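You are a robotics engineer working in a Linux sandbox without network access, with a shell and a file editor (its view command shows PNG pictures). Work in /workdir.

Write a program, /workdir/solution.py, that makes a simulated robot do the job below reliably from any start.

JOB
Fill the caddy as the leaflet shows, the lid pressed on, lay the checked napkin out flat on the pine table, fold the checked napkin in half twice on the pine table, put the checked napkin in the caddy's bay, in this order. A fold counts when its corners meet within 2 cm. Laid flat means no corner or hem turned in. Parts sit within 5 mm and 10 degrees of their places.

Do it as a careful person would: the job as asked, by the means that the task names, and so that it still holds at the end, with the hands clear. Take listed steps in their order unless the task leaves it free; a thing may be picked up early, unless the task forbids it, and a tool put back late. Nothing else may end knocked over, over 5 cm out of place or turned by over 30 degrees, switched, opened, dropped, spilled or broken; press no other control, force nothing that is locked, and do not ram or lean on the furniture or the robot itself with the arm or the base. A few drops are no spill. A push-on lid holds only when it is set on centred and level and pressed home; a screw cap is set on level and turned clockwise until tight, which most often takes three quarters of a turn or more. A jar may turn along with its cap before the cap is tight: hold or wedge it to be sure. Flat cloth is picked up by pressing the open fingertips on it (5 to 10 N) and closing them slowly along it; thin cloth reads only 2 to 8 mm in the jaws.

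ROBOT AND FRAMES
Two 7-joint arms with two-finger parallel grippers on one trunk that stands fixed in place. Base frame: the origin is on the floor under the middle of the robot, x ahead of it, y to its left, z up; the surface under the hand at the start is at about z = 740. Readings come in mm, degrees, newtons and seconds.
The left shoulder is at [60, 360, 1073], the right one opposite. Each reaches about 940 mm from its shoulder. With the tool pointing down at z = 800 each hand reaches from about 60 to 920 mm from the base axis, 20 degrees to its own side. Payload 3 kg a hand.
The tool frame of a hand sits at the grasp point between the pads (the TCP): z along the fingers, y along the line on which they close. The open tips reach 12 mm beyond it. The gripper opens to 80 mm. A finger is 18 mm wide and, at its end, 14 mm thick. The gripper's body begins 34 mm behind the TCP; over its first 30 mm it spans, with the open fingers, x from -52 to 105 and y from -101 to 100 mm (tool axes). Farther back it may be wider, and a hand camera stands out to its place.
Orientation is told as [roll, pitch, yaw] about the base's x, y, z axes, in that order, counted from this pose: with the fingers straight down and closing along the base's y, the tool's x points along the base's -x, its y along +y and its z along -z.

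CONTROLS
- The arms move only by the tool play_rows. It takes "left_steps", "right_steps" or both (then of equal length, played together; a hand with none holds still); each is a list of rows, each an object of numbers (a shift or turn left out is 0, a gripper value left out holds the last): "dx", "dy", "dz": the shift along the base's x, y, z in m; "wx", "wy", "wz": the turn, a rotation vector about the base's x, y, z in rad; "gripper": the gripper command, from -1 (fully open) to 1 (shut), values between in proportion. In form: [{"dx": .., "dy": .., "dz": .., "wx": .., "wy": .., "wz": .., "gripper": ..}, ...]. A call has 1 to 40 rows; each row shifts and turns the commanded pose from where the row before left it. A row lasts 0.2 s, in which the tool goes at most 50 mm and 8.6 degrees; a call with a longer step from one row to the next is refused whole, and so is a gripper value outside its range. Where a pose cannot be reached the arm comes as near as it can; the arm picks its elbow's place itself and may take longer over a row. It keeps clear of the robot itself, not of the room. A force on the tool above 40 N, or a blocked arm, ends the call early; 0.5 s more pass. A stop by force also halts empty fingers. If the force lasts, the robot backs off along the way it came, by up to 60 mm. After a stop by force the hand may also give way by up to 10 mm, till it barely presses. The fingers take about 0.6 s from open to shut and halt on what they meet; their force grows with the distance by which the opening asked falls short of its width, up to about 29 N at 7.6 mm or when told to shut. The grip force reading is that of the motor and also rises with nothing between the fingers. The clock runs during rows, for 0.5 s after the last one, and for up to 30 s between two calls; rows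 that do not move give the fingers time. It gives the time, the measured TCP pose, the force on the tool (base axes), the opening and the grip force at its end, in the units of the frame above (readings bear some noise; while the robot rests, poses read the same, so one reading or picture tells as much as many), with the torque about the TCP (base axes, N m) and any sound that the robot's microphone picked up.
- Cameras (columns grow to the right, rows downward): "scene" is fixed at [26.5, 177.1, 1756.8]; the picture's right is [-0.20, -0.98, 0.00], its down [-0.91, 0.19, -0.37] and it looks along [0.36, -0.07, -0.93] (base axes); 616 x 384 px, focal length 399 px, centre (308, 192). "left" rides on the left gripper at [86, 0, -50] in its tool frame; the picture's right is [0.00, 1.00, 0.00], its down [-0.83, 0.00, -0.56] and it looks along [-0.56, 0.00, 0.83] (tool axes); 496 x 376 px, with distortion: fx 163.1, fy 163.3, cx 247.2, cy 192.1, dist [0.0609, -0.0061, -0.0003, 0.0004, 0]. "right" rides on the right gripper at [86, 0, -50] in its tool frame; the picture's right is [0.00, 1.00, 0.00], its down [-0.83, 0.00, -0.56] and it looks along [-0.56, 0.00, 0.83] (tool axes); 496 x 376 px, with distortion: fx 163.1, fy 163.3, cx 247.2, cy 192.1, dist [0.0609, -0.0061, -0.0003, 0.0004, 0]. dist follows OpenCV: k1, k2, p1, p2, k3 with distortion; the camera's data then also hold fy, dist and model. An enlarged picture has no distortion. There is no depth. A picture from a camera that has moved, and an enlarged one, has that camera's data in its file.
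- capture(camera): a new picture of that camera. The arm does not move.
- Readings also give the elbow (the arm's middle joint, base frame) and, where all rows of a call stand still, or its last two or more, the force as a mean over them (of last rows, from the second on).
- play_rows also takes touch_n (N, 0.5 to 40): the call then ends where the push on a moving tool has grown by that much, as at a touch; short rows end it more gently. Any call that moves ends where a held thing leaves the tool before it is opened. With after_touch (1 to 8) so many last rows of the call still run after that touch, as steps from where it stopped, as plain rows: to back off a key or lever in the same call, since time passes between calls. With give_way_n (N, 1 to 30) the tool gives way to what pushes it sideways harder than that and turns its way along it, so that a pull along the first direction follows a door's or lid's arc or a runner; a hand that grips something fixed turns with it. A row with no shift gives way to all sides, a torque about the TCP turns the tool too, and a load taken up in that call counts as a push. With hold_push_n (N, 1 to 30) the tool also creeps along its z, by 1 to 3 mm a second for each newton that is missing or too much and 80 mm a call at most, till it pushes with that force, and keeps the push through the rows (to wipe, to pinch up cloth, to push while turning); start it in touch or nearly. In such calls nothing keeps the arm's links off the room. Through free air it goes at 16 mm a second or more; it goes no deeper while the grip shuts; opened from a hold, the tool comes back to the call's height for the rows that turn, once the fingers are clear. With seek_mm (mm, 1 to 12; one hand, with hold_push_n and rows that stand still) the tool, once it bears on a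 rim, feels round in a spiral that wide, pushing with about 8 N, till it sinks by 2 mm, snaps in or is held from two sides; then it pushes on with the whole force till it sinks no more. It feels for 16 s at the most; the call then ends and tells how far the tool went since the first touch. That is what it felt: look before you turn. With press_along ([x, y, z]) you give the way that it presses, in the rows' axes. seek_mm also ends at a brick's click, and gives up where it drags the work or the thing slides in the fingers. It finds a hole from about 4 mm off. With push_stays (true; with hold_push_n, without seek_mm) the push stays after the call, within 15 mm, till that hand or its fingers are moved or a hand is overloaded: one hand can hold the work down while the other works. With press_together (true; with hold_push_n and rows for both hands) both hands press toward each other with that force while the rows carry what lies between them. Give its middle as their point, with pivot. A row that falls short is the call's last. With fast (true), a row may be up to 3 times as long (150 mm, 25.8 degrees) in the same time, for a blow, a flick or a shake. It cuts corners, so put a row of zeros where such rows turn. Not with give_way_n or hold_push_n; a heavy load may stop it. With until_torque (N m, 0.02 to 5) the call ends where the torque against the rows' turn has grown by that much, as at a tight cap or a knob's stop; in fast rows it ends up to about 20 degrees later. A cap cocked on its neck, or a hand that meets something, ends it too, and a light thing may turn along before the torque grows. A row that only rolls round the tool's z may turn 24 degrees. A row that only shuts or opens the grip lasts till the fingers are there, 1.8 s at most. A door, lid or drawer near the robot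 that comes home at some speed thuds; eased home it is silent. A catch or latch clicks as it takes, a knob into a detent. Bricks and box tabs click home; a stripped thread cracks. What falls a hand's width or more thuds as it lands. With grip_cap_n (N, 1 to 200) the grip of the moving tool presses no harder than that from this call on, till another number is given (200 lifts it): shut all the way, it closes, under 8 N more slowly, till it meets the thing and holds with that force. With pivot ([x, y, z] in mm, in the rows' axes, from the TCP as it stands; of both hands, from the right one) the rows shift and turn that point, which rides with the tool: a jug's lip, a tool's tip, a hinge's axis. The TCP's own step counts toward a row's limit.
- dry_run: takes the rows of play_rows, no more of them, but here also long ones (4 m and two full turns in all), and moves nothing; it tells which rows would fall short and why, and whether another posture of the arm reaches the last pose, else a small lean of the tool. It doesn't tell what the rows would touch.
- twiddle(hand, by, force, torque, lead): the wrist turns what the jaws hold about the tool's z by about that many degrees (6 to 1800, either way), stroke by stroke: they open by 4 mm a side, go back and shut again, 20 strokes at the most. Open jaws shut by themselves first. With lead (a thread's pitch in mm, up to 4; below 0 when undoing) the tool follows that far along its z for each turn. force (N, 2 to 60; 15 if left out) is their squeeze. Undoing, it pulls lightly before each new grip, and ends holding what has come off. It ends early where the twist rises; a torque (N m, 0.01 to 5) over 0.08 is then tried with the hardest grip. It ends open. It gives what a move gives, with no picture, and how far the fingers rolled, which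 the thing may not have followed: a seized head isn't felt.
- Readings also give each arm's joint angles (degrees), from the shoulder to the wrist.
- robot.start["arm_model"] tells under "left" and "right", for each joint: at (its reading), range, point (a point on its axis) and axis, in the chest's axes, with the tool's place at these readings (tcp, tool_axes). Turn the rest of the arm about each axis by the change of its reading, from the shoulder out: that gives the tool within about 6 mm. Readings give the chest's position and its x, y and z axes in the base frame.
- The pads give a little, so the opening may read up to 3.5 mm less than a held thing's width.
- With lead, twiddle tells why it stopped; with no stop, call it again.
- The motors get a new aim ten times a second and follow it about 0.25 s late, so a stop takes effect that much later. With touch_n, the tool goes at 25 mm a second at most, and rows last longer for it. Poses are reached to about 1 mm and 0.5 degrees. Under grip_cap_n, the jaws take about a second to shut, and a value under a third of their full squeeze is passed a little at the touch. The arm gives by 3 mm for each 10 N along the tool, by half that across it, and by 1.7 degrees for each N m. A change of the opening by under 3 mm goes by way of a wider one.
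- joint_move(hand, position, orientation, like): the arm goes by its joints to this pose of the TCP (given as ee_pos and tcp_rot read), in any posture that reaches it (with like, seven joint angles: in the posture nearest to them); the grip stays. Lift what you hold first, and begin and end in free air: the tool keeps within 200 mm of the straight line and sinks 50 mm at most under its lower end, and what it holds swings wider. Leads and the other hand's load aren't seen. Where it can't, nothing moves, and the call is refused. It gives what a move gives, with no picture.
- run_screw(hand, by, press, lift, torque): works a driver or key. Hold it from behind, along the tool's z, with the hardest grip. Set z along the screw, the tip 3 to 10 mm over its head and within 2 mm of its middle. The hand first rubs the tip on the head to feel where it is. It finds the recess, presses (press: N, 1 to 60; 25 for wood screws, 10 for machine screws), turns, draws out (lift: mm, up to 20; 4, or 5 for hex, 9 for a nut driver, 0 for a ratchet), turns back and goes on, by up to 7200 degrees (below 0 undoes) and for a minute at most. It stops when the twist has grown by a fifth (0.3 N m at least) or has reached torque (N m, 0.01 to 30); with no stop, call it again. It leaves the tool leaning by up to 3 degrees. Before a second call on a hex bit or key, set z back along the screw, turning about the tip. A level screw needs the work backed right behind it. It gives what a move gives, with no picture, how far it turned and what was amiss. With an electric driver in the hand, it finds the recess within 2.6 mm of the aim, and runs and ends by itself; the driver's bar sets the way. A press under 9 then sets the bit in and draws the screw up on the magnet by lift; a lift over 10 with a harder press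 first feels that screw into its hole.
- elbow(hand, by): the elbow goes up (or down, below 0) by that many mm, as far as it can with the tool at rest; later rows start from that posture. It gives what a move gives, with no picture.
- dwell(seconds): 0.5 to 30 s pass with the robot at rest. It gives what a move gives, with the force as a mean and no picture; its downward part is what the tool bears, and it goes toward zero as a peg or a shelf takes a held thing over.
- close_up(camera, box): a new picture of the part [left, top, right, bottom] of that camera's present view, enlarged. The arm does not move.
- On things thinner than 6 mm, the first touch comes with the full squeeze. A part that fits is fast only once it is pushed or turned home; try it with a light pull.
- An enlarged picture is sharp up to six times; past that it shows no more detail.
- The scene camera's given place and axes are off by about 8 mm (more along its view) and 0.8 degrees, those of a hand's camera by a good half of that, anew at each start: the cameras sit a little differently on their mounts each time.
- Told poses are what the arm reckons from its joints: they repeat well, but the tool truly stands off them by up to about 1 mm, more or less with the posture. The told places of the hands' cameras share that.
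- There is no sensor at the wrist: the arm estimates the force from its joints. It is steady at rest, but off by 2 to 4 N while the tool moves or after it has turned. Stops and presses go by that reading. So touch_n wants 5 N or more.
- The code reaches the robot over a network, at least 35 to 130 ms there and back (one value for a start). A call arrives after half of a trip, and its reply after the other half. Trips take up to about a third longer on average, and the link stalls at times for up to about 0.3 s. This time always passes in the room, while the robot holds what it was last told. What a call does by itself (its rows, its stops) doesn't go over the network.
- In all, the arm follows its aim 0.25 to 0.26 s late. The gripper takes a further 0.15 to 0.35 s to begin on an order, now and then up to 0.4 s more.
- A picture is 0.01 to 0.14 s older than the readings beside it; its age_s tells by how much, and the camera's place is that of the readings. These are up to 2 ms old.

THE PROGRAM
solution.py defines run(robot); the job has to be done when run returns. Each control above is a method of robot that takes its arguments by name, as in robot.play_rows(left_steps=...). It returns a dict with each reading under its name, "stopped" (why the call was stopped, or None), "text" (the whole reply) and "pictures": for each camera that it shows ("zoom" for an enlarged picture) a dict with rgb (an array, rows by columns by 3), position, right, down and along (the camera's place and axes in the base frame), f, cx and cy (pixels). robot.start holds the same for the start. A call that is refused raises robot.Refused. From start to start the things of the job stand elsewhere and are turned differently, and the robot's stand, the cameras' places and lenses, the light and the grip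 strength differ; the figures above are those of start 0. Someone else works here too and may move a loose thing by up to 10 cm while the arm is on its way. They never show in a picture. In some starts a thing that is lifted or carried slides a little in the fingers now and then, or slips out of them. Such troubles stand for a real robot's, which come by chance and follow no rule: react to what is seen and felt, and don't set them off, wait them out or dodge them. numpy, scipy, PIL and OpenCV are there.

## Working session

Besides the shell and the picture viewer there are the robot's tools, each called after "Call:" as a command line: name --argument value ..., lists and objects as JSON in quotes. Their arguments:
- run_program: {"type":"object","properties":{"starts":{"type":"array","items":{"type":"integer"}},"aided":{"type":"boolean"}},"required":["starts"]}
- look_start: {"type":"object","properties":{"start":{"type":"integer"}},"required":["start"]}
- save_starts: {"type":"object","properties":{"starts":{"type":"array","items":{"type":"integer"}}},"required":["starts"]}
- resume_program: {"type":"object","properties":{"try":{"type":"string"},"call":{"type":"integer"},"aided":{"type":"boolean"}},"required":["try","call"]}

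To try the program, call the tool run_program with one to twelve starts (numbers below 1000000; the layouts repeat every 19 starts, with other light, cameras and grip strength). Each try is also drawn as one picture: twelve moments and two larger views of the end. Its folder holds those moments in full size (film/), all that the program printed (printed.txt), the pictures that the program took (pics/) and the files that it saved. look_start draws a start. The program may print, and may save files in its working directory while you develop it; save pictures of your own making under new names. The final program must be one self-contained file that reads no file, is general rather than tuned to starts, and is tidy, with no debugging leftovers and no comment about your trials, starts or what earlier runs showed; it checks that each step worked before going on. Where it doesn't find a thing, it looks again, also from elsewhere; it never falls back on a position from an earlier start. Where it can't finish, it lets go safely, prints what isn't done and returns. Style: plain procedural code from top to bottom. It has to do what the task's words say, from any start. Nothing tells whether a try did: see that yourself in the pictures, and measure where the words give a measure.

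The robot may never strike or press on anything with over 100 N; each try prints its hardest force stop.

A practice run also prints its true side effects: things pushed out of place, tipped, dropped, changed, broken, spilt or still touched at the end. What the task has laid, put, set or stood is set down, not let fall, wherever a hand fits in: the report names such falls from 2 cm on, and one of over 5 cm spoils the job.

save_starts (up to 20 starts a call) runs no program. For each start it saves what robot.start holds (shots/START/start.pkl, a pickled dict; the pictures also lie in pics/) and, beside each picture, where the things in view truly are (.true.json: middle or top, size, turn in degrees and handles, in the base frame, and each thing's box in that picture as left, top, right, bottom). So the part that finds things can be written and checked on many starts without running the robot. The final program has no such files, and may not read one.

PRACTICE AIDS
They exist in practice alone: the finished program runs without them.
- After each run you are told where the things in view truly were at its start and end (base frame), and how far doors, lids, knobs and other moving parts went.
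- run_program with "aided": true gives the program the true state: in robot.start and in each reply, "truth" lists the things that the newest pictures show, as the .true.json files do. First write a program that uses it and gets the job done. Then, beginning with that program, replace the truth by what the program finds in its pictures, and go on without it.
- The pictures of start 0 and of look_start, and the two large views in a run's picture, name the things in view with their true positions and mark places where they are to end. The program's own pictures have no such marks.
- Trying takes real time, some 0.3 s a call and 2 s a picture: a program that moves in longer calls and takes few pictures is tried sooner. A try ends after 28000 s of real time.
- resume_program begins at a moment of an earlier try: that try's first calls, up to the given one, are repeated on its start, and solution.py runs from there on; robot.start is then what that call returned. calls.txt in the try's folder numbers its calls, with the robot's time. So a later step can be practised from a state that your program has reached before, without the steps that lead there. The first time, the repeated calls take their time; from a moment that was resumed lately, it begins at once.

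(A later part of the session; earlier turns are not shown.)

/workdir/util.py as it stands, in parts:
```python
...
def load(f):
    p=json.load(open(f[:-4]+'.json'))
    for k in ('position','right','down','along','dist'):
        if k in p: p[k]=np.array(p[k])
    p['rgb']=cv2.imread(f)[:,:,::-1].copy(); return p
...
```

```bash
cd /workdir; cat f/60_fill.py
```

```text
# ---------------------------------------------------------------- filling the caddy

PARTS = (*SHAKERS, 'pot', 'lid')
WELL_FLOOR = TABLE + 6
LID_OVERLAP = 8.0
GRIP_HEIGHT = dict.fromkeys(SHAKERS, 50.0) | {'pot': 37.0, 'lid': 27.0}
GRIP_WIDTH = dict.fromkeys(SHAKERS, 32.0) | {'pot': 42.0, 'lid': 15.0}


def wells_middle():
    return at_height(from_frame([WELLS['pot'][0], 0.0], state['caddy']), WELL_TOP)


def free_wells():
    return tuple(name for name in WELLS if name not in state['placed'])


def seat(name):
    """Where the part's base belongs."""
    if name == 'lid':
        return seat('pot') + (HEIGHT['pot'] - LID_OVERLAP) * UP
    return at_height(from_frame(WELLS[name][:2], state['caddy']), WELL_FLOOR)


def known_parts():
    return state['loose'] | {name: (seat(name), UP) for name in state['placed']}


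def find_caddy(hand):
    """Look for the caddy from above, from one place after another."""
    for eye in ((460, -110, 1100), (460, 130, 1100), (460, -330, 1100), (640, -110, 1110)):
        turned = tool(0 if hand == 'right' else -40, 20 if eye[0] < 600 else 0)
        go(way_to(hand, eye - turned @ CAMERA_ON_TOOL, turned))
        caddy, match = spot_caddy(wide_view(hand), free_wells())
        log('spot caddy', caddy, match)  #D
        if match > 0.38:
            state['caddy'] = caddy
            return
    raise GiveUp('the caddy was not found')


def calibrate(hand):
    """See the wells from three sides, and fit both the caddy's place and how the camera sits on its mount."""
    make_room_for(hand)
    sides = {'right': ((-55, 330, 22), (10, 170, 12), (95, 220, 25)), 'left': ((-45, 330, 32), (5, 220, 35), (55, 260, 40))}
    for attempt in range(3):
        if attempt or 'caddy' not in state:
            find_caddy(hand)
        middle, views = wells_middle(), []
        for swing, distance, slant in sides[hand]:
            go(way_to(hand, *viewpoint(hand, middle, bearing(hand, middle) + swing, distance, slant), 80))
            views.append(close_view(hand, middle, 125))
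        guesses = [spot_caddy(view, free_wells(), state['caddy'])[0] for view in views]
        caddy, share = fit_caddy(views, guesses, free_wells(), calibrate=True)
        log('calibrated', hand, caddy, share, state['mount'][hand])  #D
        keep('cal', views=views)  #D
        if share > 0.4:
            state['caddy'], state['wood'][hand] = caddy, wood_colour(views, caddy)
            return
        state['mount'][hand] = np.zeros(6)
    raise GiveUp(f'the {hand} camera could not be set right on the caddy')


def confirm_caddy(hand, guess):
    """Refine the caddy's place from where the hand is; tells whether it is about there."""
    view = close_view(hand, at_height(from_frame([WELLS['pot'][0], 0.0], guess), WELL_TOP), 130)
    caddy, share = fit_caddy([view], [guess], free_wells())
    log('confirm', caddy - state['caddy'], share)  #D
    keep('re', views=[view])  #D
    if share > 0.3:
        state['caddy'] = caddy
    return share > 0.3


def refind_caddy(hand):
    """Look at the caddy from above, and find it anew if it has been moved."""
    for swing in (0, 40, -40):
        middle = (at_height(state['caddy'], WELL_TOP) + wells_middle()) / 2
        go(way_to(hand, *viewpoint(hand, middle, bearing(hand, middle) + swing, 330, 22), clear=TABLE + 160))
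        if confirm_caddy(hand, state['caddy']) or confirm_caddy(hand, spot_caddy(wide_view(hand), free_wells(), state['caddy'])[0]):
            return
    raise GiveUp('the caddy was not found again')


def survey(thorough, shun):
    """Find the parts that are not yet in the caddy, from a row of places, or two rows if thorough."""
    hand, views = 'right', []
    make_room_for(hand)
    if thorough:
        refind_caddy(hand)
    middle = state['caddy'][:2]
    for reach_out, pitch in ((60, 5), (-160, 15))[not thorough:]:
        for side in sorted((-190, 0, 190), key=lambda side: side * (middle[1] - position(hand)[1])):
            eye = np.array([max(middle[0] + reach_out, 340), middle[1] + side, 1080])
            go(way_to(hand, eye - tool(0, pitch) @ CAMERA_ON_TOOL, tool(0, pitch), 80))
            views += [as_view(call('close_up', camera=hand, box=box)['pictures']['zoom'], hand)
                      for box in ([0, 20, 290, 240], [206, 20, 496, 240])]
    keep('survey', views=views)  #D
    state['survey'] = views
    state['loose'] = spot_parts(views, [name for name in PARTS if name not in state['placed']], middle,
                                [seat(name) for name in state['placed']] + shun)
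    for name, pose in state['loose'].items(): log('survey', name, *pose)  #D


def is_part(views, name, base, axis, least, sunk=0.0):
    """Whether the views show this part at this pose, rather than nothing or another shaker."""
    scores = {other: part_scores(views, other, base[None], axis[None], 2.0, sunk)[0]
              for other in (SHAKERS if name in SHAKERS else [name])}
    log('   is', name, np.array(list(scores.values())))  #D
    return scores[name] > max(least, max(scores.values()) - 0.1) and base[2] > TABLE - 5


def inspect(hand, name, base, axis):
    """Look at a part closely from two sides; gives the views and the part's pose."""
    middle, views = middle_of(name, base, axis), []
    facing, now = bearing(hand, middle), heading(orientation(hand)[:, 1]) - 90
    for swing in sorted((-40, 40), key=lambda swing: abs(wrap(facing + swing - now))):
        go(way_to(hand, *viewpoint(hand, middle, facing + swing, 215, 33), 80))
        views.append(close_view(hand, middle, 62))
    fits = part_candidates(views, name, floor_grid(middle[:2] - 48, middle[:2] + 49, 4.0))
    base, axis, _ = max(fits + [fit_part(views, name, base, axis, 5.0, 1.5)],
                        key=lambda fit: fit[2] - 0.003 * np.linalg.norm(middle_of(name, *fit[:2]) - middle))
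    base, axis, _ = fit_part(views, name, base, axis, 2.5, 0.6)
    log('inspect', name, base, axis, _)  #D
    keep('insp', views=views, name=name, base=base, axis=axis)  #D
    return views, base, axis


def hand_points(gap):
    """Points on the fingers, and points under the gripper's body, in the tool's axes."""
    fingers = [(x, side * (gap / 2 + out * (14 + (12 - z) / 4)), z)
               for x in (-9, 0, 9) for side in (-1, 1) for out in (0, 0.5, 1) for z in (12, 0, -12, -24)]
    body = [(x, y, z) for x in np.linspace(-52, 105, 12) for y in np.linspace(-101, 101, 15) for z in (-34, -64)]
    return np.array(fingers), np.array(body)


def clearance(points, ignore=()):
    """The least distance from these points to the table, the caddy and the parts."""
    local = to_frame(points, state['caddy'])
    wall = np.abs((np.abs(local - BAY) - 107.5).max(1)) - 3.5
    block = np.maximum((np.abs(local) - CADDY_HALF).max(1), local[:, 0] + 75)
    gaps = [points[:, 2] - TABLE, np.maximum(wall, points[:, 2] - TABLE - 30), np.maximum(block, points[:, 2] - WELL_TOP)]
    for name, (base, axis) in known_parts().items():
        if name not in ignore:
            rise = (points - base) @ axis
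            away = np.linalg.norm(points - base - rise[:, None] * axis, axis=1)
            gaps.append(np.maximum(away - CYLINDER[name][0], np.abs(rise - HEIGHT[name] / 2) - HEIGHT[name] / 2))
    return np.min(gaps)


def cloth_under(points):
    """The share of these places that the survey shows covered by the napkin's red checks."""
    layers = [(view, *sample(view, project(view, at_height(points, TABLE + 20)[None]))) for view in state['survey']]
    return min((likeness(colour, view['hand'])['red'].mean() for view, colour, inside in layers if inside.all()), default=0.0)


def grip_point(name, base, axis, turned):
    """Where the tool takes the part; one that lies is taken a little above its axis."""
    return base + GRIP_HEIGHT[name] * axis - turned[:, 2] * (4 if axis[2] < 0.6 else 0)


def holds_for(hand, name, base, axis, lean=None):
    """Clear ways to hold the part at this pose, the easiest first: (cost, place, orientation).

    The lean is the angle between the tool and the part's axis, about the line on which the fingers close;
    it is given for a part that is already held."""
    leans = [lean] if lean is not None else (75, 70, 80) if axis[2] < 0.6 else (0, 10, -10, 20, -20)
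    along_axis = Rotation.align_vectors([axis], [UP])[0].as_matrix()
    fingers, body = hand_points(GRIP_WIDTH[name] + (22 if lean is None else 10))
    holds = []
    for angle in leans:
        for yaw in range(0, 360, 5 if axis[2] < 0.6 else 10):
            turned = along_axis @ tool(yaw, angle)
            place = grip_point(name, base, axis, turned)
            spots = place + np.concatenate([fingers, body]) @ turned.T
            room = clearance(spots, {name})
            if room > 1 and turned[2, 2] < -0.15:
                ease = abs(wrap(heading(turned[:, 1]) - 90 - bearing(hand, place)))
                holds.append((2 * reach_strain(hand, place, turned) + 1.5 * abs(angle - leans[0]) + 0.1 * ease
                              + 4 * max(0, 12 - room) + 60 * cloth_under(spots[:len(fingers)]), place, turned))
    return sorted((hold for hold in holds if hold[0] < 200), key=lambda hold: hold[0])


def reachable_hold(hand, holds):
    for cost, place, turned in holds[:40]:
        if in_reach(way_to(hand, place + 70 * UP, turned) + [{hand: (place - 4 * UP,)}]):
            log('   hold', hand, cost, turned[:, 2])  #D
            return turned
    return None


def hands_for(name):
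    """The hands that have a clear hold on the part: the right one first, unless the left has it clearly easier."""
    holds = {hand: holds_for(hand, name, *state['loose'][name]) for hand in HANDS}
    return sorted((hand for hand in HANDS if holds[hand]), key=lambda hand: holds[hand][0][0] + 20 * (hand == 'left'))


def grips(hand, name):
    return abs(opening(hand) - GRIP_WIDTH[name] + 0.5) < 4


def pick_part(hand, name):
    """Take the part from where it was seen; tells whether the hand holds it."""
    make_room_for(hand)
    views, base, axis = inspect(hand, name, *state['loose'].pop(name))
    turned = reachable_hold(hand, holds_for(hand, name, base, axis)) if is_part(views, name, base, axis, 0.45) else None
    if turned is None:
        return False
    gap, back = GRIP_WIDTH[name] + 22, -turned[:, 2]
    if not travel(hand, grip_point(name, base, axis, turned) + 48 * back, turned, 80):
        return False
    views.append(close_view(hand, middle_of(name, base, axis), 50))
    keep('fin', views=views, name=name, base=base, axis=axis)  #D
    log('   still', part_scores(views[-1:], name, base[None], axis[None], 2.5)[0])  #D
    if part_scores(views[-1:], name, base[None], axis[None], 2.5)[0] < 0.35:
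        return False
    base, axis, _ = fit_pose(views, name, base, axis, 1.5, 0.0 if axis[2] > 0.9999 else 2.0, 0.6)
    log('final', name, base, axis, _)  #D
    state['near'] = min(state['near'], middle_of(name, base, axis)[0])
    place = grip_point(name, base, axis, turned)
    go([{hand: (None, None, gap)}, {hand: (place + 28 * back, turned)}], step=12)
    move(hand, place, turned, touch_n=8)
    if np.linalg.norm(position(hand) - place) < 6:
        set_gap([hand], 0)
        if grips(hand, name):
            state['held'] = ((base - position(hand)) @ orientation(hand) * [1, 0, 1], unit(axis @ orientation(hand) * [1, 0, 1]))
            return True
        set_gap([hand], gap)
    move(hand, position(hand) + 60 * back, step=20)
    return False


def check_grip(hand, name):
    """See whether the held part has slid in the fingers, and if so note where it is now."""
    place, turned = position(hand), orientation(hand)
    base, axis = state['held']
    view = close_view(hand, place + turned @ middle_of(name, base, axis), 55)
    view.update(told=((view['told'][0] - place) @ turned, view['told'][1] @ turned), floor=-np.inf)
    before = part_scores([view], name, base[None], axis[None], 1.5)[0]
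    base, axis, score = fit_pose([view], name, base, axis, np.array([2.0, 0.3, 5.0]), np.array([0.0, 4.0, 0.0]), 0.8)
    log('grip', name, before, score, base - state['held'][0], axis - state['held'][1])  #D
    keep('held', views=[view], name=name)  #D
    if score > before + 0.08 and np.linalg.norm(base - state['held'][0]) > 4:
        state['held'] = (base, axis)


def carry_height(name, start, end):
    """How high the held part's base must be to pass over all that lies between two places."""
    way = np.linspace(start[:2], end[:2], 30)
    tops = [base[2] + HEIGHT[other] for other, (base, _) in known_parts().items()
            if np.linalg.norm(way - base[:2], axis=1).min() < 65]
    return max(tops + [TABLE + 30]) + 12


def carry(hand, name, target):
    """Bring the held part, upright, over the target; gives the tool's orientation there, or None."""
    lean = np.degrees(np.arctan2(state['held'][1][0], -state['held'][1][2]))
    turned = reachable_hold(hand, holds_for(hand, name, target, UP, lean)) if grips(hand, name) else None
    if turned is None:
        return None
    slant = max(abs(lean), np.degrees(np.arccos(min(1.0, -orientation(hand)[2, 2]))))
    height = carry_height(name, position(hand), target) + GRIP_HEIGHT[name] + 1.2 * max(0, slant - 15)
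    arrived = (move(hand, at_height(position(hand), max(height, position(hand)[2])), step=20)
               and go(way_to(hand, at_height(target - turned @ state['held'][0], height), turned, clear=height), step=30))
    return turned if arrived and grips(hand, name) else None


def lower_part(hand, name, target, turned, depth):
    """Lower the held part onto the target, which lies this deep in its hole; tells whether it got there."""
    place = target - turned @ state['held'][0]
    move(hand, place + (depth + 14) * UP, turned, step=20)
    move(hand, place + (depth + 13) * UP, turned)
    move(hand, place - 8 * UP, turned, touch_n=7)
    if depth and grips(hand, name) and position(hand)[2] > place[2] + 3.5 and 'snap' not in state['reading']['text']:
        call('play_rows', **{hand + '_steps': [row()] * 5}, press_along=[0, 0, -1], seek_mm=4, hold_push_n=25 if name == 'lid' else 10)
    log('lowered', name, position(hand) - place)  #D
    if grips(hand, name) and position(hand)[2] < place[2] + (6 if depth > LID_OVERLAP else 14):
        return True
    move(hand, position(hand) + 30 * UP, step=15)
    return False


def let_go(hand, name):
    set_gap([hand], GRIP_WIDTH[name] + 10)
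    clear = position(hand) - 45 * orientation(hand)[:, 2]
    go([{hand: (clear,)}, {hand: (clear + 25 * UP, None, 80)}], step=20)


def seat_part(hand, name):
    """Carry the held part to its seat, set it in and let go; tells whether that was done."""
    for _ in range(3):
        turned = carry(hand, name, seat(name))
        if turned is None:
            return False
        if not confirm_caddy(hand, state['caddy']):
            refind_caddy(hand)
            continue
        if name != 'lid':
            check_grip(hand, name)
        if lower_part(hand, name, seat(name), turned, LID_OVERLAP if name == 'lid' else WELL_TOP - WELL_FLOOR):
            let_go(hand, name)
            return True
    return False


def stand_aside(hand, name):
    """Stand the held part in the bay or beside the caddy, from where it can be taken afresh."""
    spots = [at_height(from_frame(BAY + (10, side), state['caddy']), WELL_FLOOR) for side in (0, 60, -60)]
    spots += [at_height(state['caddy'][:2] + way, TABLE) for way in ((0, -220), (200, 0))]
    for spot in spots:
        if all(np.linalg.norm((base - spot)[:2]) > 55 for base, _ in known_parts().values()):
            turned = carry(hand, name, spot)
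            if turned is not None and lower_part(hand, name, spot, turned, 0):
                state['loose'][name] = (spot, UP)
                return let_go(hand, name)
    if grips(hand, name):
        raise GiveUp(f'no place was found for the {name}')


def press_lid(hand):
    """Press on the knob with shut fingers; tells whether the lid then stands as low as when it is home."""
    home = seat('lid') + (HEIGHT['lid'] + 12) * UP
    turned = reachable_hold(hand, holds_for(hand, 'lid', seat('lid'), UP))
    if turned is None or not go([{hand: (home + 30 * UP, turned, 0)}, {hand: (home + 18 * UP,)}], step=20):
        return False
    if not move(hand, home - 6 * UP, touch_n=6) or state['reading']['stopped']:
        call('play_rows', **{hand + '_steps': [row()] * 8}, press_along=[0, 0, -1], hold_push_n=25)
    height = position(hand)[2] - home[2]
    log('lid height', height)  #D
    go([{hand: (home + 40 * UP,)}, {hand: (home + 70 * UP, None, 80)}], step=20)
    return abs(height) < 3.5


def sits_right(hand, name):
    """Whether the part is seen upright in its well, from where the hand is or else from two sides."""
    sunk = WELL_TOP - WELL_FLOOR
    return (is_part([close_view(hand, seat(name) + 0.7 * HEIGHT[name] * UP, 50)], name, seat(name), UP, 0.45, sunk)
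            or is_part(inspect(hand, name, seat(name), UP)[0], name, seat(name), UP, 0.4, sunk))


def clear_round(name):
    """Move the nearest other loose part out of the gripper's way."""
    others = [other for other in state['loose'] if other != name and hands_for(other)]
    if others:
        other = min(others, key=lambda other: np.linalg.norm(state['loose'][other][0] - grip_point(name, *state['loose'][name], FINGERS_DOWN)))
        hand = hands_for(other)[0]
        if pick_part(hand, other):
            stand_aside(hand, other)


def fill_caddy():
    state['near'] = state['caddy'][0] - 190
    for name in PARTS:
        shun = []
        for attempt in range(8):
            if name not in state['loose']:
                survey(attempt > 1, shun if attempt % 2 == 0 else [])
            last_seen = middle_of(name, *state['loose'].setdefault(name, (seat(name), UP)))
            hands = hands_for(name)
            if not hands:
                clear_round(name)
                continue
            hand = hands[attempt // 3 % len(hands)]
            if not pick_part(hand, name):
                shun = [last_seen]
            elif not seat_part(hand, name):
                stand_aside(hand, name)
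            elif press_lid(hand) if name == 'lid' else sits_right(hand, name):
                state['placed'].append(name)
                break
        else:
            raise GiveUp(f'the {name} is not in its place in the caddy')
```

```bash
cd /workdir; cat f/40_caddy_vis.py f/50_parts_vis.py; cat cl.sh lg.sh sh.sh
```

```text
# ---------------------------------------------------------------- finding the caddy

# In the caddy's own axes: the first runs from the wells to the bay, the second along the row of wells.
CADDY_HALF = np.array([147.0, 111.0])
WELL_TOP = TABLE + 22
BAY = np.array([36.0, 0.0])
WELLS = {'salt': (-111.0, -79.0, 17.2), 'pepper': (-111.0, -28.0, 17.2), 'chili': (-111.0, 23.0, 17.2),
         'pot': (-111.0, 76.0, 22.2)}


def from_frame(points, frame):
    """From the axes of something that lies at frame = (x, y, turn) to the base frame."""
    return frame[:2] + np.asarray(points, float) @ np.array([toward(frame[2]), toward(frame[2] + 90)])


def to_frame(points, frame):
    return (np.asarray(points, float)[..., :2] - frame[:2]) @ np.array([toward(frame[2]), toward(frame[2] + 90)]).T


def well_block_outline(wells):
    """Points on the top edges of the block of wells and on the rims of these wells, with their normals."""
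    outline = [((-CADDY_HALF[0], t), (-1, 0)) for t in range(-104, 105, 5)]
    outline += [((t, side * CADDY_HALF[1]), (0, side)) for side in (-1, 1) for t in range(-142, -84, 4)]
    outline += [(WELLS[name][:2] + WELLS[name][2] * toward(angle), toward(angle))
                for name in wells for angle in range(0, 360, 12)]
    return np.array(outline, float).transpose(1, 0, 2)


def spot_caddy(view, wells, near=None):
    """The caddy's rough place (x, y, turn) by its red-brown wood and these empty wells, and how well they match."""
    cell = 4.0
    middle = np.array([550.0, camera_pose(view)[0][1]]) if near is None else near[:2]
    half = 550 if near is None else 300
    grid = floor_grid(middle - half, middle + half, cell)
    colour, inside = sample(view, project(view, at_height(grid, WELL_TOP)))
    red, yellow = tints(colour)
    brown = red - yellow - np.percentile((red - yellow)[inside], 30)
    brown = np.where(inside, np.clip(brown / 0.1 - 1.8, -1, 1) * (brown < 0.7), 0).astype(np.float32)
    light = colour[..., 0]
    dark = np.where(inside, np.clip((cv2.blur(light, (15, 15)) - light) / 0.25, -1, 1), 0).astype(np.float32)
    patch = floor_grid((-192, -192), (193, 193), cell)
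    best = (None, -1.0)
    for angle in np.arange(0, 360, 3) if near is None else near[2] + np.arange(-30, 31, 2):
        local = to_frame(patch, np.array([0.0, 0.0, angle]))
        edge = (np.abs(local) - CADDY_HALF).max(-1)
        shapes = [(brown, edge, 14, 1 / 4)]
        shapes += [(dark, np.linalg.norm(local - WELLS[name][:2], axis=-1) - WELLS[name][2], 8, 1 / 16) for name in wells]
        score = 0
        for image, outside, band, weight in shapes:
            inner, outer = outside < 0, (outside > 0) & (outside < band)
            template = (inner / inner.sum() - outer / outer.sum()).astype(np.float32)
            score = score + weight * cv2.filter2D(image, -1, template, borderType=cv2.BORDER_CONSTANT)
        cell_at = np.unravel_index(np.argmax(score), score.shape)
        if score[cell_at] > best[1]:
            best = (np.append(grid[cell_at], angle), score[cell_at])
    return best


def fit_caddy(views, guesses, wells=tuple(WELLS), calibrate=False):
    """Refine the caddy's place on its edges, from a guess for each view; with calibrate, the cameras' mounts too.

    Also gives the least share of the outline that any view shows where it should be."""
    points, normals = well_block_outline(wells)
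    hands = sorted({view['hand'] for view in views}) if calibrate else []

    def misfits(x, found):
        mounts = dict(state['mount'], **dict(zip(hands, x[3:].reshape(-1, 6))))
        seen = [to_frame(on_plane(view, pixels, WELL_TOP, mounts[view['hand']]), x) for view, (pixels, _) in zip(views, found)]
        return [((there - points) * normals).sum(1)[clear] for there, (_, clear) in zip(seen, found)]

    def cost(x, found):
        return np.concatenate(misfits(x, found) + [(x[3:].reshape(-1, 6) / [4, 4, 4, 0.4, 0.4, 0.4]).ravel()])

    x = np.concatenate([guesses[0]] + [state['mount'][hand] for hand in hands])
    for reach in (7, 5, 3, 2):
        found = []
        for view, guess in zip(views, guesses):
            pixels, step = find_edges(view, at_height(from_frame(points, guess), WELL_TOP),
                                      at_height(from_frame(normals, guess) - guess[:2], 0.0), reach, (1.0, 1.5, 1.5))
            found.append((pixels, step > 0.08))
        if min(clear.sum() for _, clear in found) < 20:
            return x[:3], 0.0
        x = least_squares(cost, x, args=(found,), loss='soft_l1' if reach > 5 else 'cauchy', f_scale=reach / 4, max_nfev=20).x
        state['mount'].update(zip(hands, x[3:].reshape(-1, 6)))
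        guesses = [x[:3]] * len(views)
    return x[:3], min(np.sum(np.abs(misfit) < 1.0) for misfit in misfits(x, found)) / len(points)


def wood_colour(views, caddy):
    """The table's colour, from a strip round the caddy."""
    strip = floor_grid(-CADDY_HALF - 45, CADDY_HALF + 45, 6.0).reshape(1, -1, 2)
    strip = at_height(from_frame(strip[:, (np.abs(strip[0]) - CADDY_HALF).max(1) > 15], caddy), TABLE)
    colour = np.concatenate([values[inside] for values, inside in (sample(view, project(view, strip)) for view in views)])
    red, yellow = np.median(tints(colour), 1)
    return np.median(colour[:, 1]) + np.array([red, 0, -yellow])


# ---------------------------------------------------------------- finding the parts

# A part's pose is the middle of its base and its axis. Its shape is a cylinder (radius, lower end, upper end), its
# whole height, and a ring that shows on top (radius, height): the cap's dome, the butter, the knob.
SHAKERS = ('salt', 'pepper', 'chili')
CYLINDER = dict.fromkeys(SHAKERS, (15.9, 2.0, 61.0)) | {'pot': (21.0, 1.5, 41.7), 'lid': (24.4, 0.8, 11.0)}
HEIGHT = dict.fromkeys(SHAKERS, 64.0) | {'pot': 42.0, 'lid': 27.0}
RING = dict.fromkeys(SHAKERS, (15.9, 60.5)) | {'pot': (18.0, 41.0), 'lid': (8.0, 25.0)}
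BOARD = 12.0


def dot(a, b):
    return (a * b).sum(-1, keepdims=True)


def part_outline(name, base, axis, eye, sunk=0.0):
    """For each pose, as the eye sees it: the outline and the top ring with their ways outward, and the flank."""
    radius, low, high = CYLINDER[name]
    low = max(low, sunk)
    base, axis = base[:, None], axis[:, None]
    rise = dot(eye - base, axis)
    near = eye - base - rise * axis
    away = np.sqrt(dot(near, near)) + 1e-6
    near = near / away
    side = np.cross(axis, near)
    graze = np.arccos(np.minimum(radius / away, 1))
    share = np.linspace(-0.95, 0.95, 20)[:, None]

    def spoke(angle):
        return np.cos(angle) * near + np.sin(angle) * side

    points, outward = [], []
    for height, sign in ((low, -1), (high, 1)):
        arc = spoke(np.where(sign * (rise - height) > 0, np.pi + share * (np.pi - graze), share * graze))
        points += [base + height * axis + radius * arc,
                   base + (low + (share + 1) / 2 * (high - low)) * axis + radius * spoke(sign * graze)]
        outward += [arc + sign * axis, spoke(sign * graze + 0 * share)]
    points.append(base + RING[name][1] * axis + RING[name][0] * spoke(np.pi * share))
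    outward.append(spoke(np.pi * share) - np.cos(np.pi * share) * axis)
    flank = base + radius * spoke(0.6 * graze * share) + (low + np.resize([0.15, 0.35, 0.55], (20, 1)) * (high - low)) * axis
    return np.stack(points, 1), np.stack(outward, 1), flank


def part_likeness(name, view, colour):
    like = likeness(colour, view['hand'])
    if name in SHAKERS:
        return np.maximum(like['grey'], like['red']) if name == 'chili' else like['grey']
    return np.maximum(like['yellow'], np.maximum(0.6 * like['pale'], 0.8 * like['glare']))


def part_scores(views, name, base, axis, margin, sunk=0.0):
    """How well each pose of the part agrees with the views, from 0 to 1: its edges, its top and its flank's colour."""
    shape, seen, colour, weight = np.zeros((4, len(base)))
    for view in views:
        eye = camera_pose(view)[0]
        points, outward, flank = part_outline(name, base, axis, eye, sunk)
        pixels = project(view, points)
        inner, inside = sample(view, project(view, points - margin * outward))
        if not inside.any():
            continue
        outer, _ = sample(view, project(view, points + margin * outward))
        length = np.linalg.norm(np.gradient(pixels, axis=2), axis=-1) + 1e-6
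        length[:, :4] *= 0.65 / length[:, :4].sum((1, 2), keepdims=True)
        length[:, 4] *= 0.35 / length[:, 4].sum(1, keepdims=True)
        length *= inside
        share = length.sum((1, 2))
        difference = np.stack([(inner - outer).mean(-1), *(2 * tint for tint in tints(inner - outer))], -1)
        step = np.tanh(np.linalg.norm(difference, axis=-1) / 0.35)
        contrast = part_likeness(name, view, inner) - part_likeness(name, view, outer)
        crown = (base + RING[name][1] * axis)[:, None]
        crown = crown + (points[:, 4] - crown) * np.resize([0.3, 0.75, 0.55], (20, 1)) + axis[:, None]
        top = likeness(sample(view, project(view, crown))[0], view['hand'])
        body = sample(view, project(view, flank))[0]
        like = likeness(body, view['hand'])
        if name in SHAKERS:
            contrast[:, 4] = part_likeness('salt', view, inner[:, 4]) - part_likeness('salt', view, outer[:, 4])
            beside = sample(view, project(view, points[:, :4] + 8 * outward[:, :4]))[0]
            light = ramp(body[..., 1].mean(1) - np.median(beside[..., 1], (1, 2)), -0.6, -0.2)
            red = like['red'].mean(1)
            top = top['grey'].mean(1) ** 2
            own = red if name == 'chili' else (1 - red) ** 3 * (light if name == 'salt' else 1 - light)
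        else:
            contrast[:, 4] = step[:, 4]
            top = np.maximum(top['pale' if name == 'pot' else 'yellow'], 0.9 * top['glare']).mean(1)
            own = part_likeness(name, view, body).mean(1)
        aslant = share ** 4 * ramp(dot(eye - base, axis)[:, 0] / np.linalg.norm(eye - base, axis=1), 0.97, 0.88)
        shape += (length * (0.55 * step + 0.45 * contrast)).sum((1, 2)) * (0.4 + 0.6 * top)
        seen, colour, weight = seen + share, colour + aslant * own, weight + aslant
    lowest = base[:, 2] + np.minimum(0, HEIGHT[name] * axis[:, 2]) - CYLINDER[name][0] * np.linalg.norm(axis[:, :2], axis=1)
    possible = ramp(lowest - views[0].get('floor', TABLE), -35, -3)
    return possible * shape / np.maximum(seen, min(len(views), 1.5)) * (0.4 + 0.6 * (colour + 0.07) / (weight + 0.1))


def fit_pose(views, name, base, axis, spread, lean, finest, sunk=0.0):
    """The best pose near the given one, by a search that narrows round its best tries; and its score."""
    random = np.random.default_rng(1)
    mean, scatter = np.zeros(6), np.diag(np.append(spread * np.ones(3), np.radians(lean) * np.ones(3)) ** 2)
    for margin in np.geomspace(max(0.7 * np.max(spread), finest), finest, 11):
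        tries = random.multivariate_normal(mean, scatter, 110)
        axes = axis + np.cross(tries[:, 3:], axis)
        axes /= np.sqrt(dot(axes, axes))
        bases = base + CYLINDER[name][2] * 0.7 * (axis - axes) + tries[:, :3]
        best = np.argsort(-part_scores(views, name, bases, axes, margin, sunk))[:15]
        scatter = 0.35 * scatter + 0.65 * (tries[best] - mean).T @ (tries[best] - mean) / len(best)
        mean = tries[best].mean(0)
    base, axis = bases[best].mean(0), unit(axes[best].mean(0))
    return base, axis, part_scores(views, name, base[None], axis[None], max(finest, 1.5), sunk)[0]


def fit_part(views, name, base, axis, spread, finest):
    """Like fit_pose, but a part counts as upright unless a leaning pose fits clearly better."""
    free = fit_pose(views, name, base, axis, spread, 2 * spread, finest)
    if min(axis[2], free[1][2]) < 0.7:
        return free
    level = fit_pose(views, name, base + 0.7 * CYLINDER[name][2] * (axis - UP), UP, spread, 0.0, finest)
    return free if free[1][2] < np.cos(np.radians(9)) and free[2] > level[2] + 0.02 else level


def part_candidates(views, name, grid):
    """The likeliest few poses of the part on this map, standing or lying, with their scores."""
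    radius, _, high = CYLINDER[name]

    def peaks(z, kinds, count):
        layers = [sample(view, project(view, at_height(grid, z))) for view in views]
        likes = [(likeness(colour, view['hand']), inside) for view, (colour, inside) in zip(views, layers)]
        spots = []
        for kind in kinds:
            like = sum(like[kind] * inside for like, inside in likes) / np.maximum(sum(inside for _, inside in likes), 1)
            solid = cv2.blur(like, (5, 5) if name in SHAKERS else (9, 9)) ** 2 - 0.6 * cv2.blur(like, (19, 19))
            best = (solid == cv2.dilate(solid, np.ones((3, 3)))) & (solid > 0.08)
            spots.append(grid[best][np.argsort(-solid[best])[:count // len(kinds)]])
        return (np.concatenate(spots)[:, None] + floor_grid((-4, -4), (5, 5), 4.0).reshape(-1, 2)).reshape(-1, 2)

    tops = {'pot': ('pale', 'yellow'), 'lid': ('yellow',)}.get(name, ('grey',))
    seeds = [(at_height(peaks(z + high, tops, 20), z), UP) for z in TABLE + np.array([0, BOARD, 2 * BOARD])]
    if name != 'lid':
        flanks = {'pot': ('yellow',), 'chili': ('red', 'grey')}.get(name, ('grey',))
        spots = at_height(peaks(TABLE + radius + 4, flanks, 16), TABLE + radius + 4)
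        seeds += [(spots[::2] - along * high * axis, axis) for along in (0.35, 0.7)
                  for axis in at_height(toward(np.arange(0, 360, 30)).T, 0.0)]
    bases = np.concatenate([base for base, _ in seeds])
    axes = np.concatenate([np.broadcast_to(axis, base.shape) for base, axis in seeds])
    scores = part_scores(views, name, bases, axes, 4.0) * (0.8 + 0.2 * axes[:, 2]) if len(bases) else np.zeros(1)
    fits = []
    while len(fits) < 4 and scores.max() > max([0.15] + [0.55 * fit[2] for fit in fits]):
        best = np.argmax(scores)
        fits.append(fit_part(views, name, bases[best], axes[best], 5.0, 1.5))
        scores[(np.linalg.norm(bases - bases[best], axis=1) < 30) & (axes @ axes[best] > 0.5)] = 0
    return fits


def middle_of(name, base, axis):
    return base + axis * HEIGHT[name] / 2


def spot_parts(views, names, around, taken):
    """Poses of the named parts, each place going to the part that fits it best."""
    grid = floor_grid((225, around[1] - 480), around[:2] + [280, 480], 4.0)
    fits = [(score, name, base, axis) for name in names for base, axis, score in part_candidates(views, name, grid)]
    found, taken = {}, list(taken)
    for score, name, base, axis in sorted(fits, key=lambda fit: -fit[0]):
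        middle = middle_of(name, base, axis)
        log('   cand', name, base, axis, score)  #D
        if score > 0.3 and name not in found and all(np.linalg.norm((middle - place)[:2]) > 26 for place in taken):
            found[name] = (base, axis)
            taken.append(middle)
    return found


#!/bin/bash
# cl.sh run : cloth log without plain moves
sed -n '/FILLED/,$p' runs/$1/log.txt | grep -v "  dry" | awk -v all=${ALL:-0} '!/ #[0-9]+ /|| all==1 || /row [0-9]|reach/' | sed 's/ \+/ /g; s/\.0\b//g; s/{.stops so far[^}]*}//; s/\([0-9][0-9]\)\.[0-9]\+\([],]\)/\1\2/g' | cut -c1-${W:-190}
#!/bin/bash
# lg.sh run from to : compact log
awk -v a=${2:-0} -v b=${3:-99999} '$1+0>=a && $1+0<=b' runs/$1/log.txt | grep -v "  cand\|  dry" | sed 's/ \+/ /g; s/\.0\b//g' | cut -c1-${W:-170}
#!/bin/bash
awk -v a=$2 -v b=$3 '$1+0>=a && $1+0<=b' runs/$1/log.txt | sed 's/{.stop.*//; s/ \+/ /g; s/ j[-0-9]\+,[-0-9,]*//g; s/(the readings.*//; s/\.0\b//g' | cut -c1-${W:-190}
```

```bash
cd /workdir; ls shots | head -40 | tr '\n' ' '; ls shots/0 shots/0/* | head; python3 - <<'E'
import json,glob
d=json.load(open(sorted(glob.glob('shots/0/pics/*scene*.true.json'))[0]))
for t in (d if isinstance(d,list) else d['things']): print({k:v for k,v in t.items() if k!='box'})
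E
```

```text
0 1 10 11 12 13 14 15 16 17 18 2 3 4 5 6 7 8 9 shots/0/start.pkl

shots/0:
pics
start.pkl

shots/0/pics:
000_left.json
000_left.png
000_left.true.json
{'name': 'supper caddy', 'centre': [495.0, -41.0, 755.0], 'size': [294.0, 222.0, 30.0], 'yaw': -90.0, 'tilt': 0, 'foot_top_z': [740.0, 770.0]}
{'name': 'chili shaker', 'centre': [261.0, 58.0, 772.0], 'size': [32.0, 32.0, 64.0], 'yaw': -145.0, 'tilt': 0, 'foot_top_z': [740.0, 804.0]}
{'name': 'salt shaker', 'centre': [364.0, 163.0, 772.0], 'size': [32.0, 32.0, 64.0], 'yaw': 178.0, 'tilt': 0, 'foot_top_z': [740.0, 804.0]}
{'name': 'pepper shaker', 'centre': [347.0, 3.0, 784.0], 'size': [32.0, 32.0, 64.0], 'yaw': -169.0, 'tilt': 0, 'foot_top_z': [752.0, 816.0]}
{'name': 'butter pot', 'centre': [286.0, 191.0, 761.0], 'size': [42.0, 42.0, 42.0], 'yaw': -9.0, 'tilt': 0, 'foot_top_z': [740.0, 782.0]}
{'name': 'butter pot lid', 'centre': [310.0, -243.0, 753.0], 'size': [49.0, 49.0, 27.0], 'yaw': 76.0, 'tilt': 0, 'foot_top_z': [740.0, 767.0]}
{'name': 'checked napkin', 'centre': [447.0, 365.0, 754.0], 'corners': [[321.0, 358.0, 744.0], [481.0, 238.0, 741.0], [531.0, 418.0, 756.0], [339.0, 461.0, 741.0]], 'top_z': 787.0, 'own_corners': [[479.0, 393.0, 741.0], [528.0, 325.0, 746.0], [481.0, 238.0, 741.0], [339.0, 461.0, 741.0]], 'lies_open': 0.33}
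{'name': 'pine table', 'top': [645.0, 250.0, 740.0], 'size': [1220.0, 780.0], 'yaw': 90.0}
{'name': "caddy's bay", 'top': [495.0, -5.0, 746.0], 'size': [208.0, 208.0], 'yaw': 90.0}
{'name': 'shaker board', 'centre': [320.0, -35.0, 746.0], 'size': [320.0, 75.0, 12.0], 'yaw': -90.0, 'tilt': 0, 'foot_top_z': [740.0, 752.0]}
{'name': 'caddy leaflet', 'centre': [846.0, 238.0, 873.0], 'size': [420.0, 193.0, 265.0], 'yaw': -90.0, 'tilt': 0, 'foot_top_z': [740.0, 1005.0]}
```

```bash
cd /workdir; ALL=1 W=200 ./cl.sh 042_start58 | head -90; cat runs/042_start58/calls.txt | tail -75 | cut -c1-80 | awk 'NR%6==0'
```

```text
 146.7 FILLED {'bite': 34, 'lean': 20, 'h': 38, 'back': 10, 'inset': 15}
 147.7 #85 L[629,244,1038][-0.3,15,0.2] F[-3.2,-4.1,1.3] g79.6 j39,18,-32 
 147.7 TRUE look [[665,406,748],[680,88,741],[667,90,756],[661,402,747]] 0.49 756
 150.1 #88 L[631,112,820][0.3,-0.1,-25] F[-2.6,-1.2,2] g0 j42,35,-19 
 152.8 #89 L[669,95,758][0.3,0,-25] F[-4.7,-2.4,0.3] g0 j38,48,-16 
 154 #90 L[671,95,753][0.3,-0.2,-25] F[-2.8,-2.4,6.2] g0 j38,49,-15 
 155.8 #91 L[670,94,847][0.3,-0.1,-25] F[-3.2,-1.2,0.3] g0 j41,38,-19 
 158.4 #92 L[589,364,820][0.1,0,-87] F[-0.4,-0.5,1.1] g80 j14,23,-13 
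 162.6 #93 R[599,114,819][0,-0.1,92] F[-0.5,0.1,-0.3] g80 j26,50,18 
 162.6 still left 382 [1.41,2,3]
 162.6 still right 373 [3,3.61,4.47]
 165 #96 L[588,364,763][0.1,0,-87] F[0.4,-0.9,1.8] g80 j11,31,-10 R[599,114,764][0,-0.1,92] F[-0.8,0.5,-0.2] g80 j27,56,17 
 167.2 #97 L[588,363,753][0.1,0,-87] F[-0.3,-0.5,7.3] g80 j10,32,-9 R[599,114,753][-0.1,-0.2,92] F[0.1,-0.2,6.6] g80 j27,57,17 
 167.2 press 1.5 0.2
 168.7 #98 
 168.7 press -0.6 -0.6
 170.3 #99 L[601,361,753][0,0,-98] F[-3.5,0.2,17] g80 j9,33,-8 R[564,115,753][0,0.2,81] F[2.6,-1.8,12] g80 j30,52,15 
 171.9 #100 L[614,352,753][0.1,0.2,-110] F[-3.8,4.6,26] g80 j8,35,-6 R[526,117,753][-0.1,-0.3,69] F[6.3,-1.4,19] g79.6 j33,48,13 
 173.5 #101 L[626,334,753][0,0.2,-122] F[-1.7,5.7,29] g80 j7,36,-3 R[492,122,753][-0.1,-0.4,57] F[6.6,-0.2,25] g79.6 j37,45,10 
 175.2 #102 L[633,308,753][0,0.5,-133] F[-0.2,9,32] g80 j6,36,-1 R[459,128,753][0,-0.1,46] F[6.6,-4.1,35] g80 j41,43,8 
 176.5 #103 L[637,293,753][0.1,0.2,-139] F[1.3,2,7.1] g80 j6,37,0 R[447,132,753][0,-0.4,39] F[0.9,-0.1,1.4] g80 j44,42,7 row 4 (left hand): force passed its limit at 40 N (the readings are from after 
 177.7 #104 L[638,278,753][0,0.2,-145] F[0.6,4.1,11] g80 j6,37,1 R[431,136,753][0,-0.2,34] F[4.8,0.4,9.4] g80 j46,41,6 
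 179.3 #105 L[638,240,753][0,0.1,-156] F[0.9,6.9,16] g80 j7,38,4 R[408,142,753][-0.1,-0.3,22] F[5.2,0.8,14] g80 j50,40,4 
 181.2 #106 L[634,199,753][0,0.3,-168] F[1.3,7.2,25] g80 j8,39,6 R[390,149,753][-0.1,0.1,11] F[5.3,-2.1,21] g79.8 j54,40,2 
 183 #107 L[626,154,753][0.1,0,-179] F[3.5,9.5,30] g80 j11,40,8 R[375,154,753][0,-0.2,0.3] F[7.6,-1,28] g80 j58,39,0 
 184 #108 
 185.7 #109 L[620,152,834][-0.4,-0.6,179] F[-0.5,0.8,0.7] g80 j8,29,11 R[370,151,835][0.4,0.4,0.1] F[0.7,2.5,-1.9] g80 j57,28,0 
 186.7 #110 L[620,152,854][-0.4,-0.6,179] F[-0.2,0.8,1.9] g80 j8,27,12 R[369,151,855][0.4,0.4,0.1] F[-0.5,1.3,-0.6] g80 j57,26,0 
 186.7 True
 187.5 #111 R[370,152,870][0.4,0.4,0.2] F[0.6,1.6,-1.9] g80 j57,24,0 {'right hand out of reach, approached as far as the arm can': 'row 1 (row 1: the arm would meet the other arm; short by 29 mm and 0
 188.3 #112 {'right hand out of reach, approached as far as the arm can': 'row 1 (row 1: the arm would meet the other arm; short by 43 mm and 0 degrees)', 'stops so far': '3, the hardest at 40 N'}
 188.3 joint move right [400,-540,1050]
 191.7 #113 R[399,-540,1049][0.2,0,-10] F[0.9,2.3,-0.2] g80 j-27,-27,0 
 192.5 #114 
 197.6 #115 L[538,154,1040][0.4,14,0.1] F[-2.6,-4.2,0.9] g80 j23,5,-1 
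 197.6 TRUE look [[654,71,748],[335,78,741],[337,80,753],[650,74,747]] 0.5 754
 197.6 TURNED
 201.5 #118 L[437,175,819][2,-0.2,-91] F[-1,2.7,2.2] g80 j28,10,-2 
 202.7 #119 L[341,221,804][2.1,-0.2,-91] F[1.3,-1,0.4] g80 j29,3,-4 
 206.7 #120 R[345,94,820][-1.7,0,88] F[0.2,0.2,0.4] g80 j26,27,29 
 206.7 still left 108 [0,1,1]
 206.7 still right 116 [1,1,2]
 209 #123 L[342,222,763][1.9,-0.1,-91] F[0.3,1,1.2] g45.8 j30,15,-5 R[346,94,763][-2.2,-0.1,88] F[-0.7,0,0.5] g46 j31,34,23 
 211.2 #124 L[341,221,753][1.5,-0.2,-91] F[-0.8,-0.8,14] g45.8 j29,18,-4 R[345,94,753][-1.9,-0.1,88] F[-0.5,-2.9,6.9] g46 j31,36,22 
 211.2 press -6.2 0.6
 212.6 #125 L[345,222,753][1.5,-0.1,-91] F[-2.7,1.8,15] g39 j28,18,-4 R[347,95,753][-1.9,0,88] F[-0.3,0.7,0] g38.2 j31,36,22 row 2 (left hand): force passed its limit at 40 N (the readings are from af
 213.6 #126 
 215.3 #127 L[348,221,753][1.5,0,-91] F[-1.4,0.4,3.1] g30.8 j28,18,-4 R[351,95,753][-2.1,-0.1,88] F[-2,-1.1,8.5] g30.4 j31,36,22 
 216.3 #128 L[351,221,753][1.6,0,-91] F[-0.7,-0.8,3.2] g30.8 j28,18,-4 R[353,96,753][-1.9,0,88] F[-0.2,-1,0.5] g30.2 j31,36,22 row 1 (left hand): force passed its limit at 40 N (the readings are from 
 217.8 #129 L[351,221,754][2,-0.1,-91] F[-0.8,-1.4,0.5] g22.6 j29,18,-5 R[353,96,753][-2.4,0,88] F[-0.1,0.8,2.4] g23.2 j32,36,21 row 2 (left hand): force passed its limit at 40 N (the readings are fro
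 218.8 #130 L[351,221,753][2.1,-0.1,-91] F[-2.8,3.2,12] g22.6 j29,18,-5 
 220.5 #131 L[355,221,754][2.2,-0.2,-91] F[-0.8,0.3,3.2] g17.2 j28,18,-5 R[358,97,753][-2.7,-0.1,88] F[0.1,-0.1,1.7] g15.2 j32,36,21 row 2 (left hand): force passed its limit at 40 N (the readings are
 222.4 #132 L[355,220,754][2.5,-0.5,-90] F[1.3,-1.2,4.1] g15.6 j28,18,-4 row 2 (left hand): force passed its limit at 40 N (the readings are from after the stop) 
 223.6 #133 row 2 (left hand): force passed its limit at 40 N (the readings are from after the stop) 
 224.7 #134 L[359,219,753][2.4,-0.6,-91] F[-1.9,-0.4,2.9] g3.2 j27,18,-4 R[361,98,753][-2.8,-0.1,88] F[-0.9,0.1,0.1] g5.4 j32,37,21 row 2 (left hand): force passed its limit at 40 N (the readings are 
 226 #135 L[360,219,754][2.5,-0.9,-91] F[1.3,-1,3.3] g15.8 j26,18,-3 R[361,99,754][-2.8,-0.1,88] F[0.3,-0.8,1.5] g6.8 j32,37,21 row 2 (left hand): force passed its limit at 40 N (the readings are from
 227.5 #136 L[361,218,753][2.9,-1.2,-91] F[-0.1,0.3,1.8] g7.2 j26,19,-3 row 2 (left hand): force passed its limit at 40 N (the readings are from after the stop) 
 228.9 #137 L[365,218,753][2.9,-1.2,-91] F[-1.7,2.6,7.7] g2.4 j25,19,-3 R[365,100,754][-2.8,-0.1,88] F[0.6,0.6,0.6] g3.6 j31,37,21 row 2 (left hand): force passed its limit at 40 N (the readings are f
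 230.3 #138 L[365,218,754][2.9,-1.3,-91] F[0,0.3,3] g2.4 j25,19,-3 row 2 (left hand): force passed its limit at 40 N (the readings are from after the stop) 
 231.6 #139 row 2 (left hand): force passed its limit at 40 N (the readings are from after the stop) 
 232.8 #140 L[366,218,768][2.8,-1.2,-91] F[0.3,0.2,2.5] g2.4 j24,15,-2 R[365,100,770][-2.8,-0.1,88] F[0.2,1,-1.2] g3.6 j30,35,23 
 232.8 pinch 2.4 3.6
 232.8 True
 232.8 TRUE pinched [[652,73,748],[364,85,757],[363,82,761],[649,76,746]] 0.46 771
 232.8 2.4 3.6
 235.4 #143 L[466,219,861][-7.7,0,-91] F[-2.4,-0.4,0.7] g2.4 j8,6,10 R[465,90,861][7.8,0,88] F[-0.1,0.9,-0.3] g3.6 j13,34,35 
 235.4 True
 235.4 TRUE hanging [[652,73,748],[462,74,848],[461,72,852],[649,76,746]] 0.32 864
 235.4 2.4 3.6
 239.1 #146 L[616,215,776][-20,-0.8,-91] F[-1.9,-3.1,2.4] g2.4 j-21,49,38 R[610,85,777][19,0.7,88] F[-0.5,2.5,1.2] g3.6 j18,66,29 
 239.1 True
 239.1 TRUE landed [[653,72,747],[605,70,766],[605,68,769],[651,76,746]] 0.25 779
 239.1 2.4 3.6
 240.7 #149 L[616,216,777][-20,-0.8,-91] F[-3.7,-1.2,1] g23.6 j-21,48,38 R[610,85,777][19,0.7,88] F[0.1,0.5,0.7] g23.6 j18,66,29 
 240.7 TRUE opened [[653,72,747],[598,83,764],[598,82,771],[651,77,746]] 0.25 779
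 240.7 23.6 23.6
 243 #152 L[682,215,764][7.9,0.3,-91] F[-2.4,-1,1.9] g23.6 j-15,46,27 R[675,83,764][-7.8,0,87] F[-0.3,0.9,-0.3] g23.6 j22,61,18 
 243 True
 243 TRUE swept [[652,72,747],[636,74,756],[638,70,756],[651,76,747]] 0.25 764
 243 23.6 23.6
 245 #155 L[682,215,849][7.8,0.3,-91] F[-1.1,0.3,1.1] g23.6 j-20,36,34 R[675,84,849][-7.7,0,87] F[0.3,1,-1.3] g23.6 j21,52,21 
 249.2 #156 R[400,-539,1051][0,-0.1,-10] F[1.2,3.1,-1.6] g79.8 j-24,-27,-2 
 252.4 #157 L[611,152,1039][0.2,15,-0.2] F[-5.2,-3.6,0.3] g79.6 j-9,20,32 
 252.4 TRUE look [[652,72,747],[636,74,756],[638,70,756],[651,76,747]] 0.25 764
 252.4 QUAD [[492,72],[495,235],[655,231],[652,72]] [163,160,159,159] [3,2,3,1] 2.68 0.25
94 154.0 s play_rows
100 165.0 s play_rows
106 175.2 s play_rows
112 184.0 s play_rows
118 192.5 s play_rows
124 206.7 s play_rows
130 213.6 s play_rows
136 222.4 s play_rows
142 230.3 s play_rows
148 235.5 s close_up
154 240.8 s close_up
160 249.2 s play_rows
```

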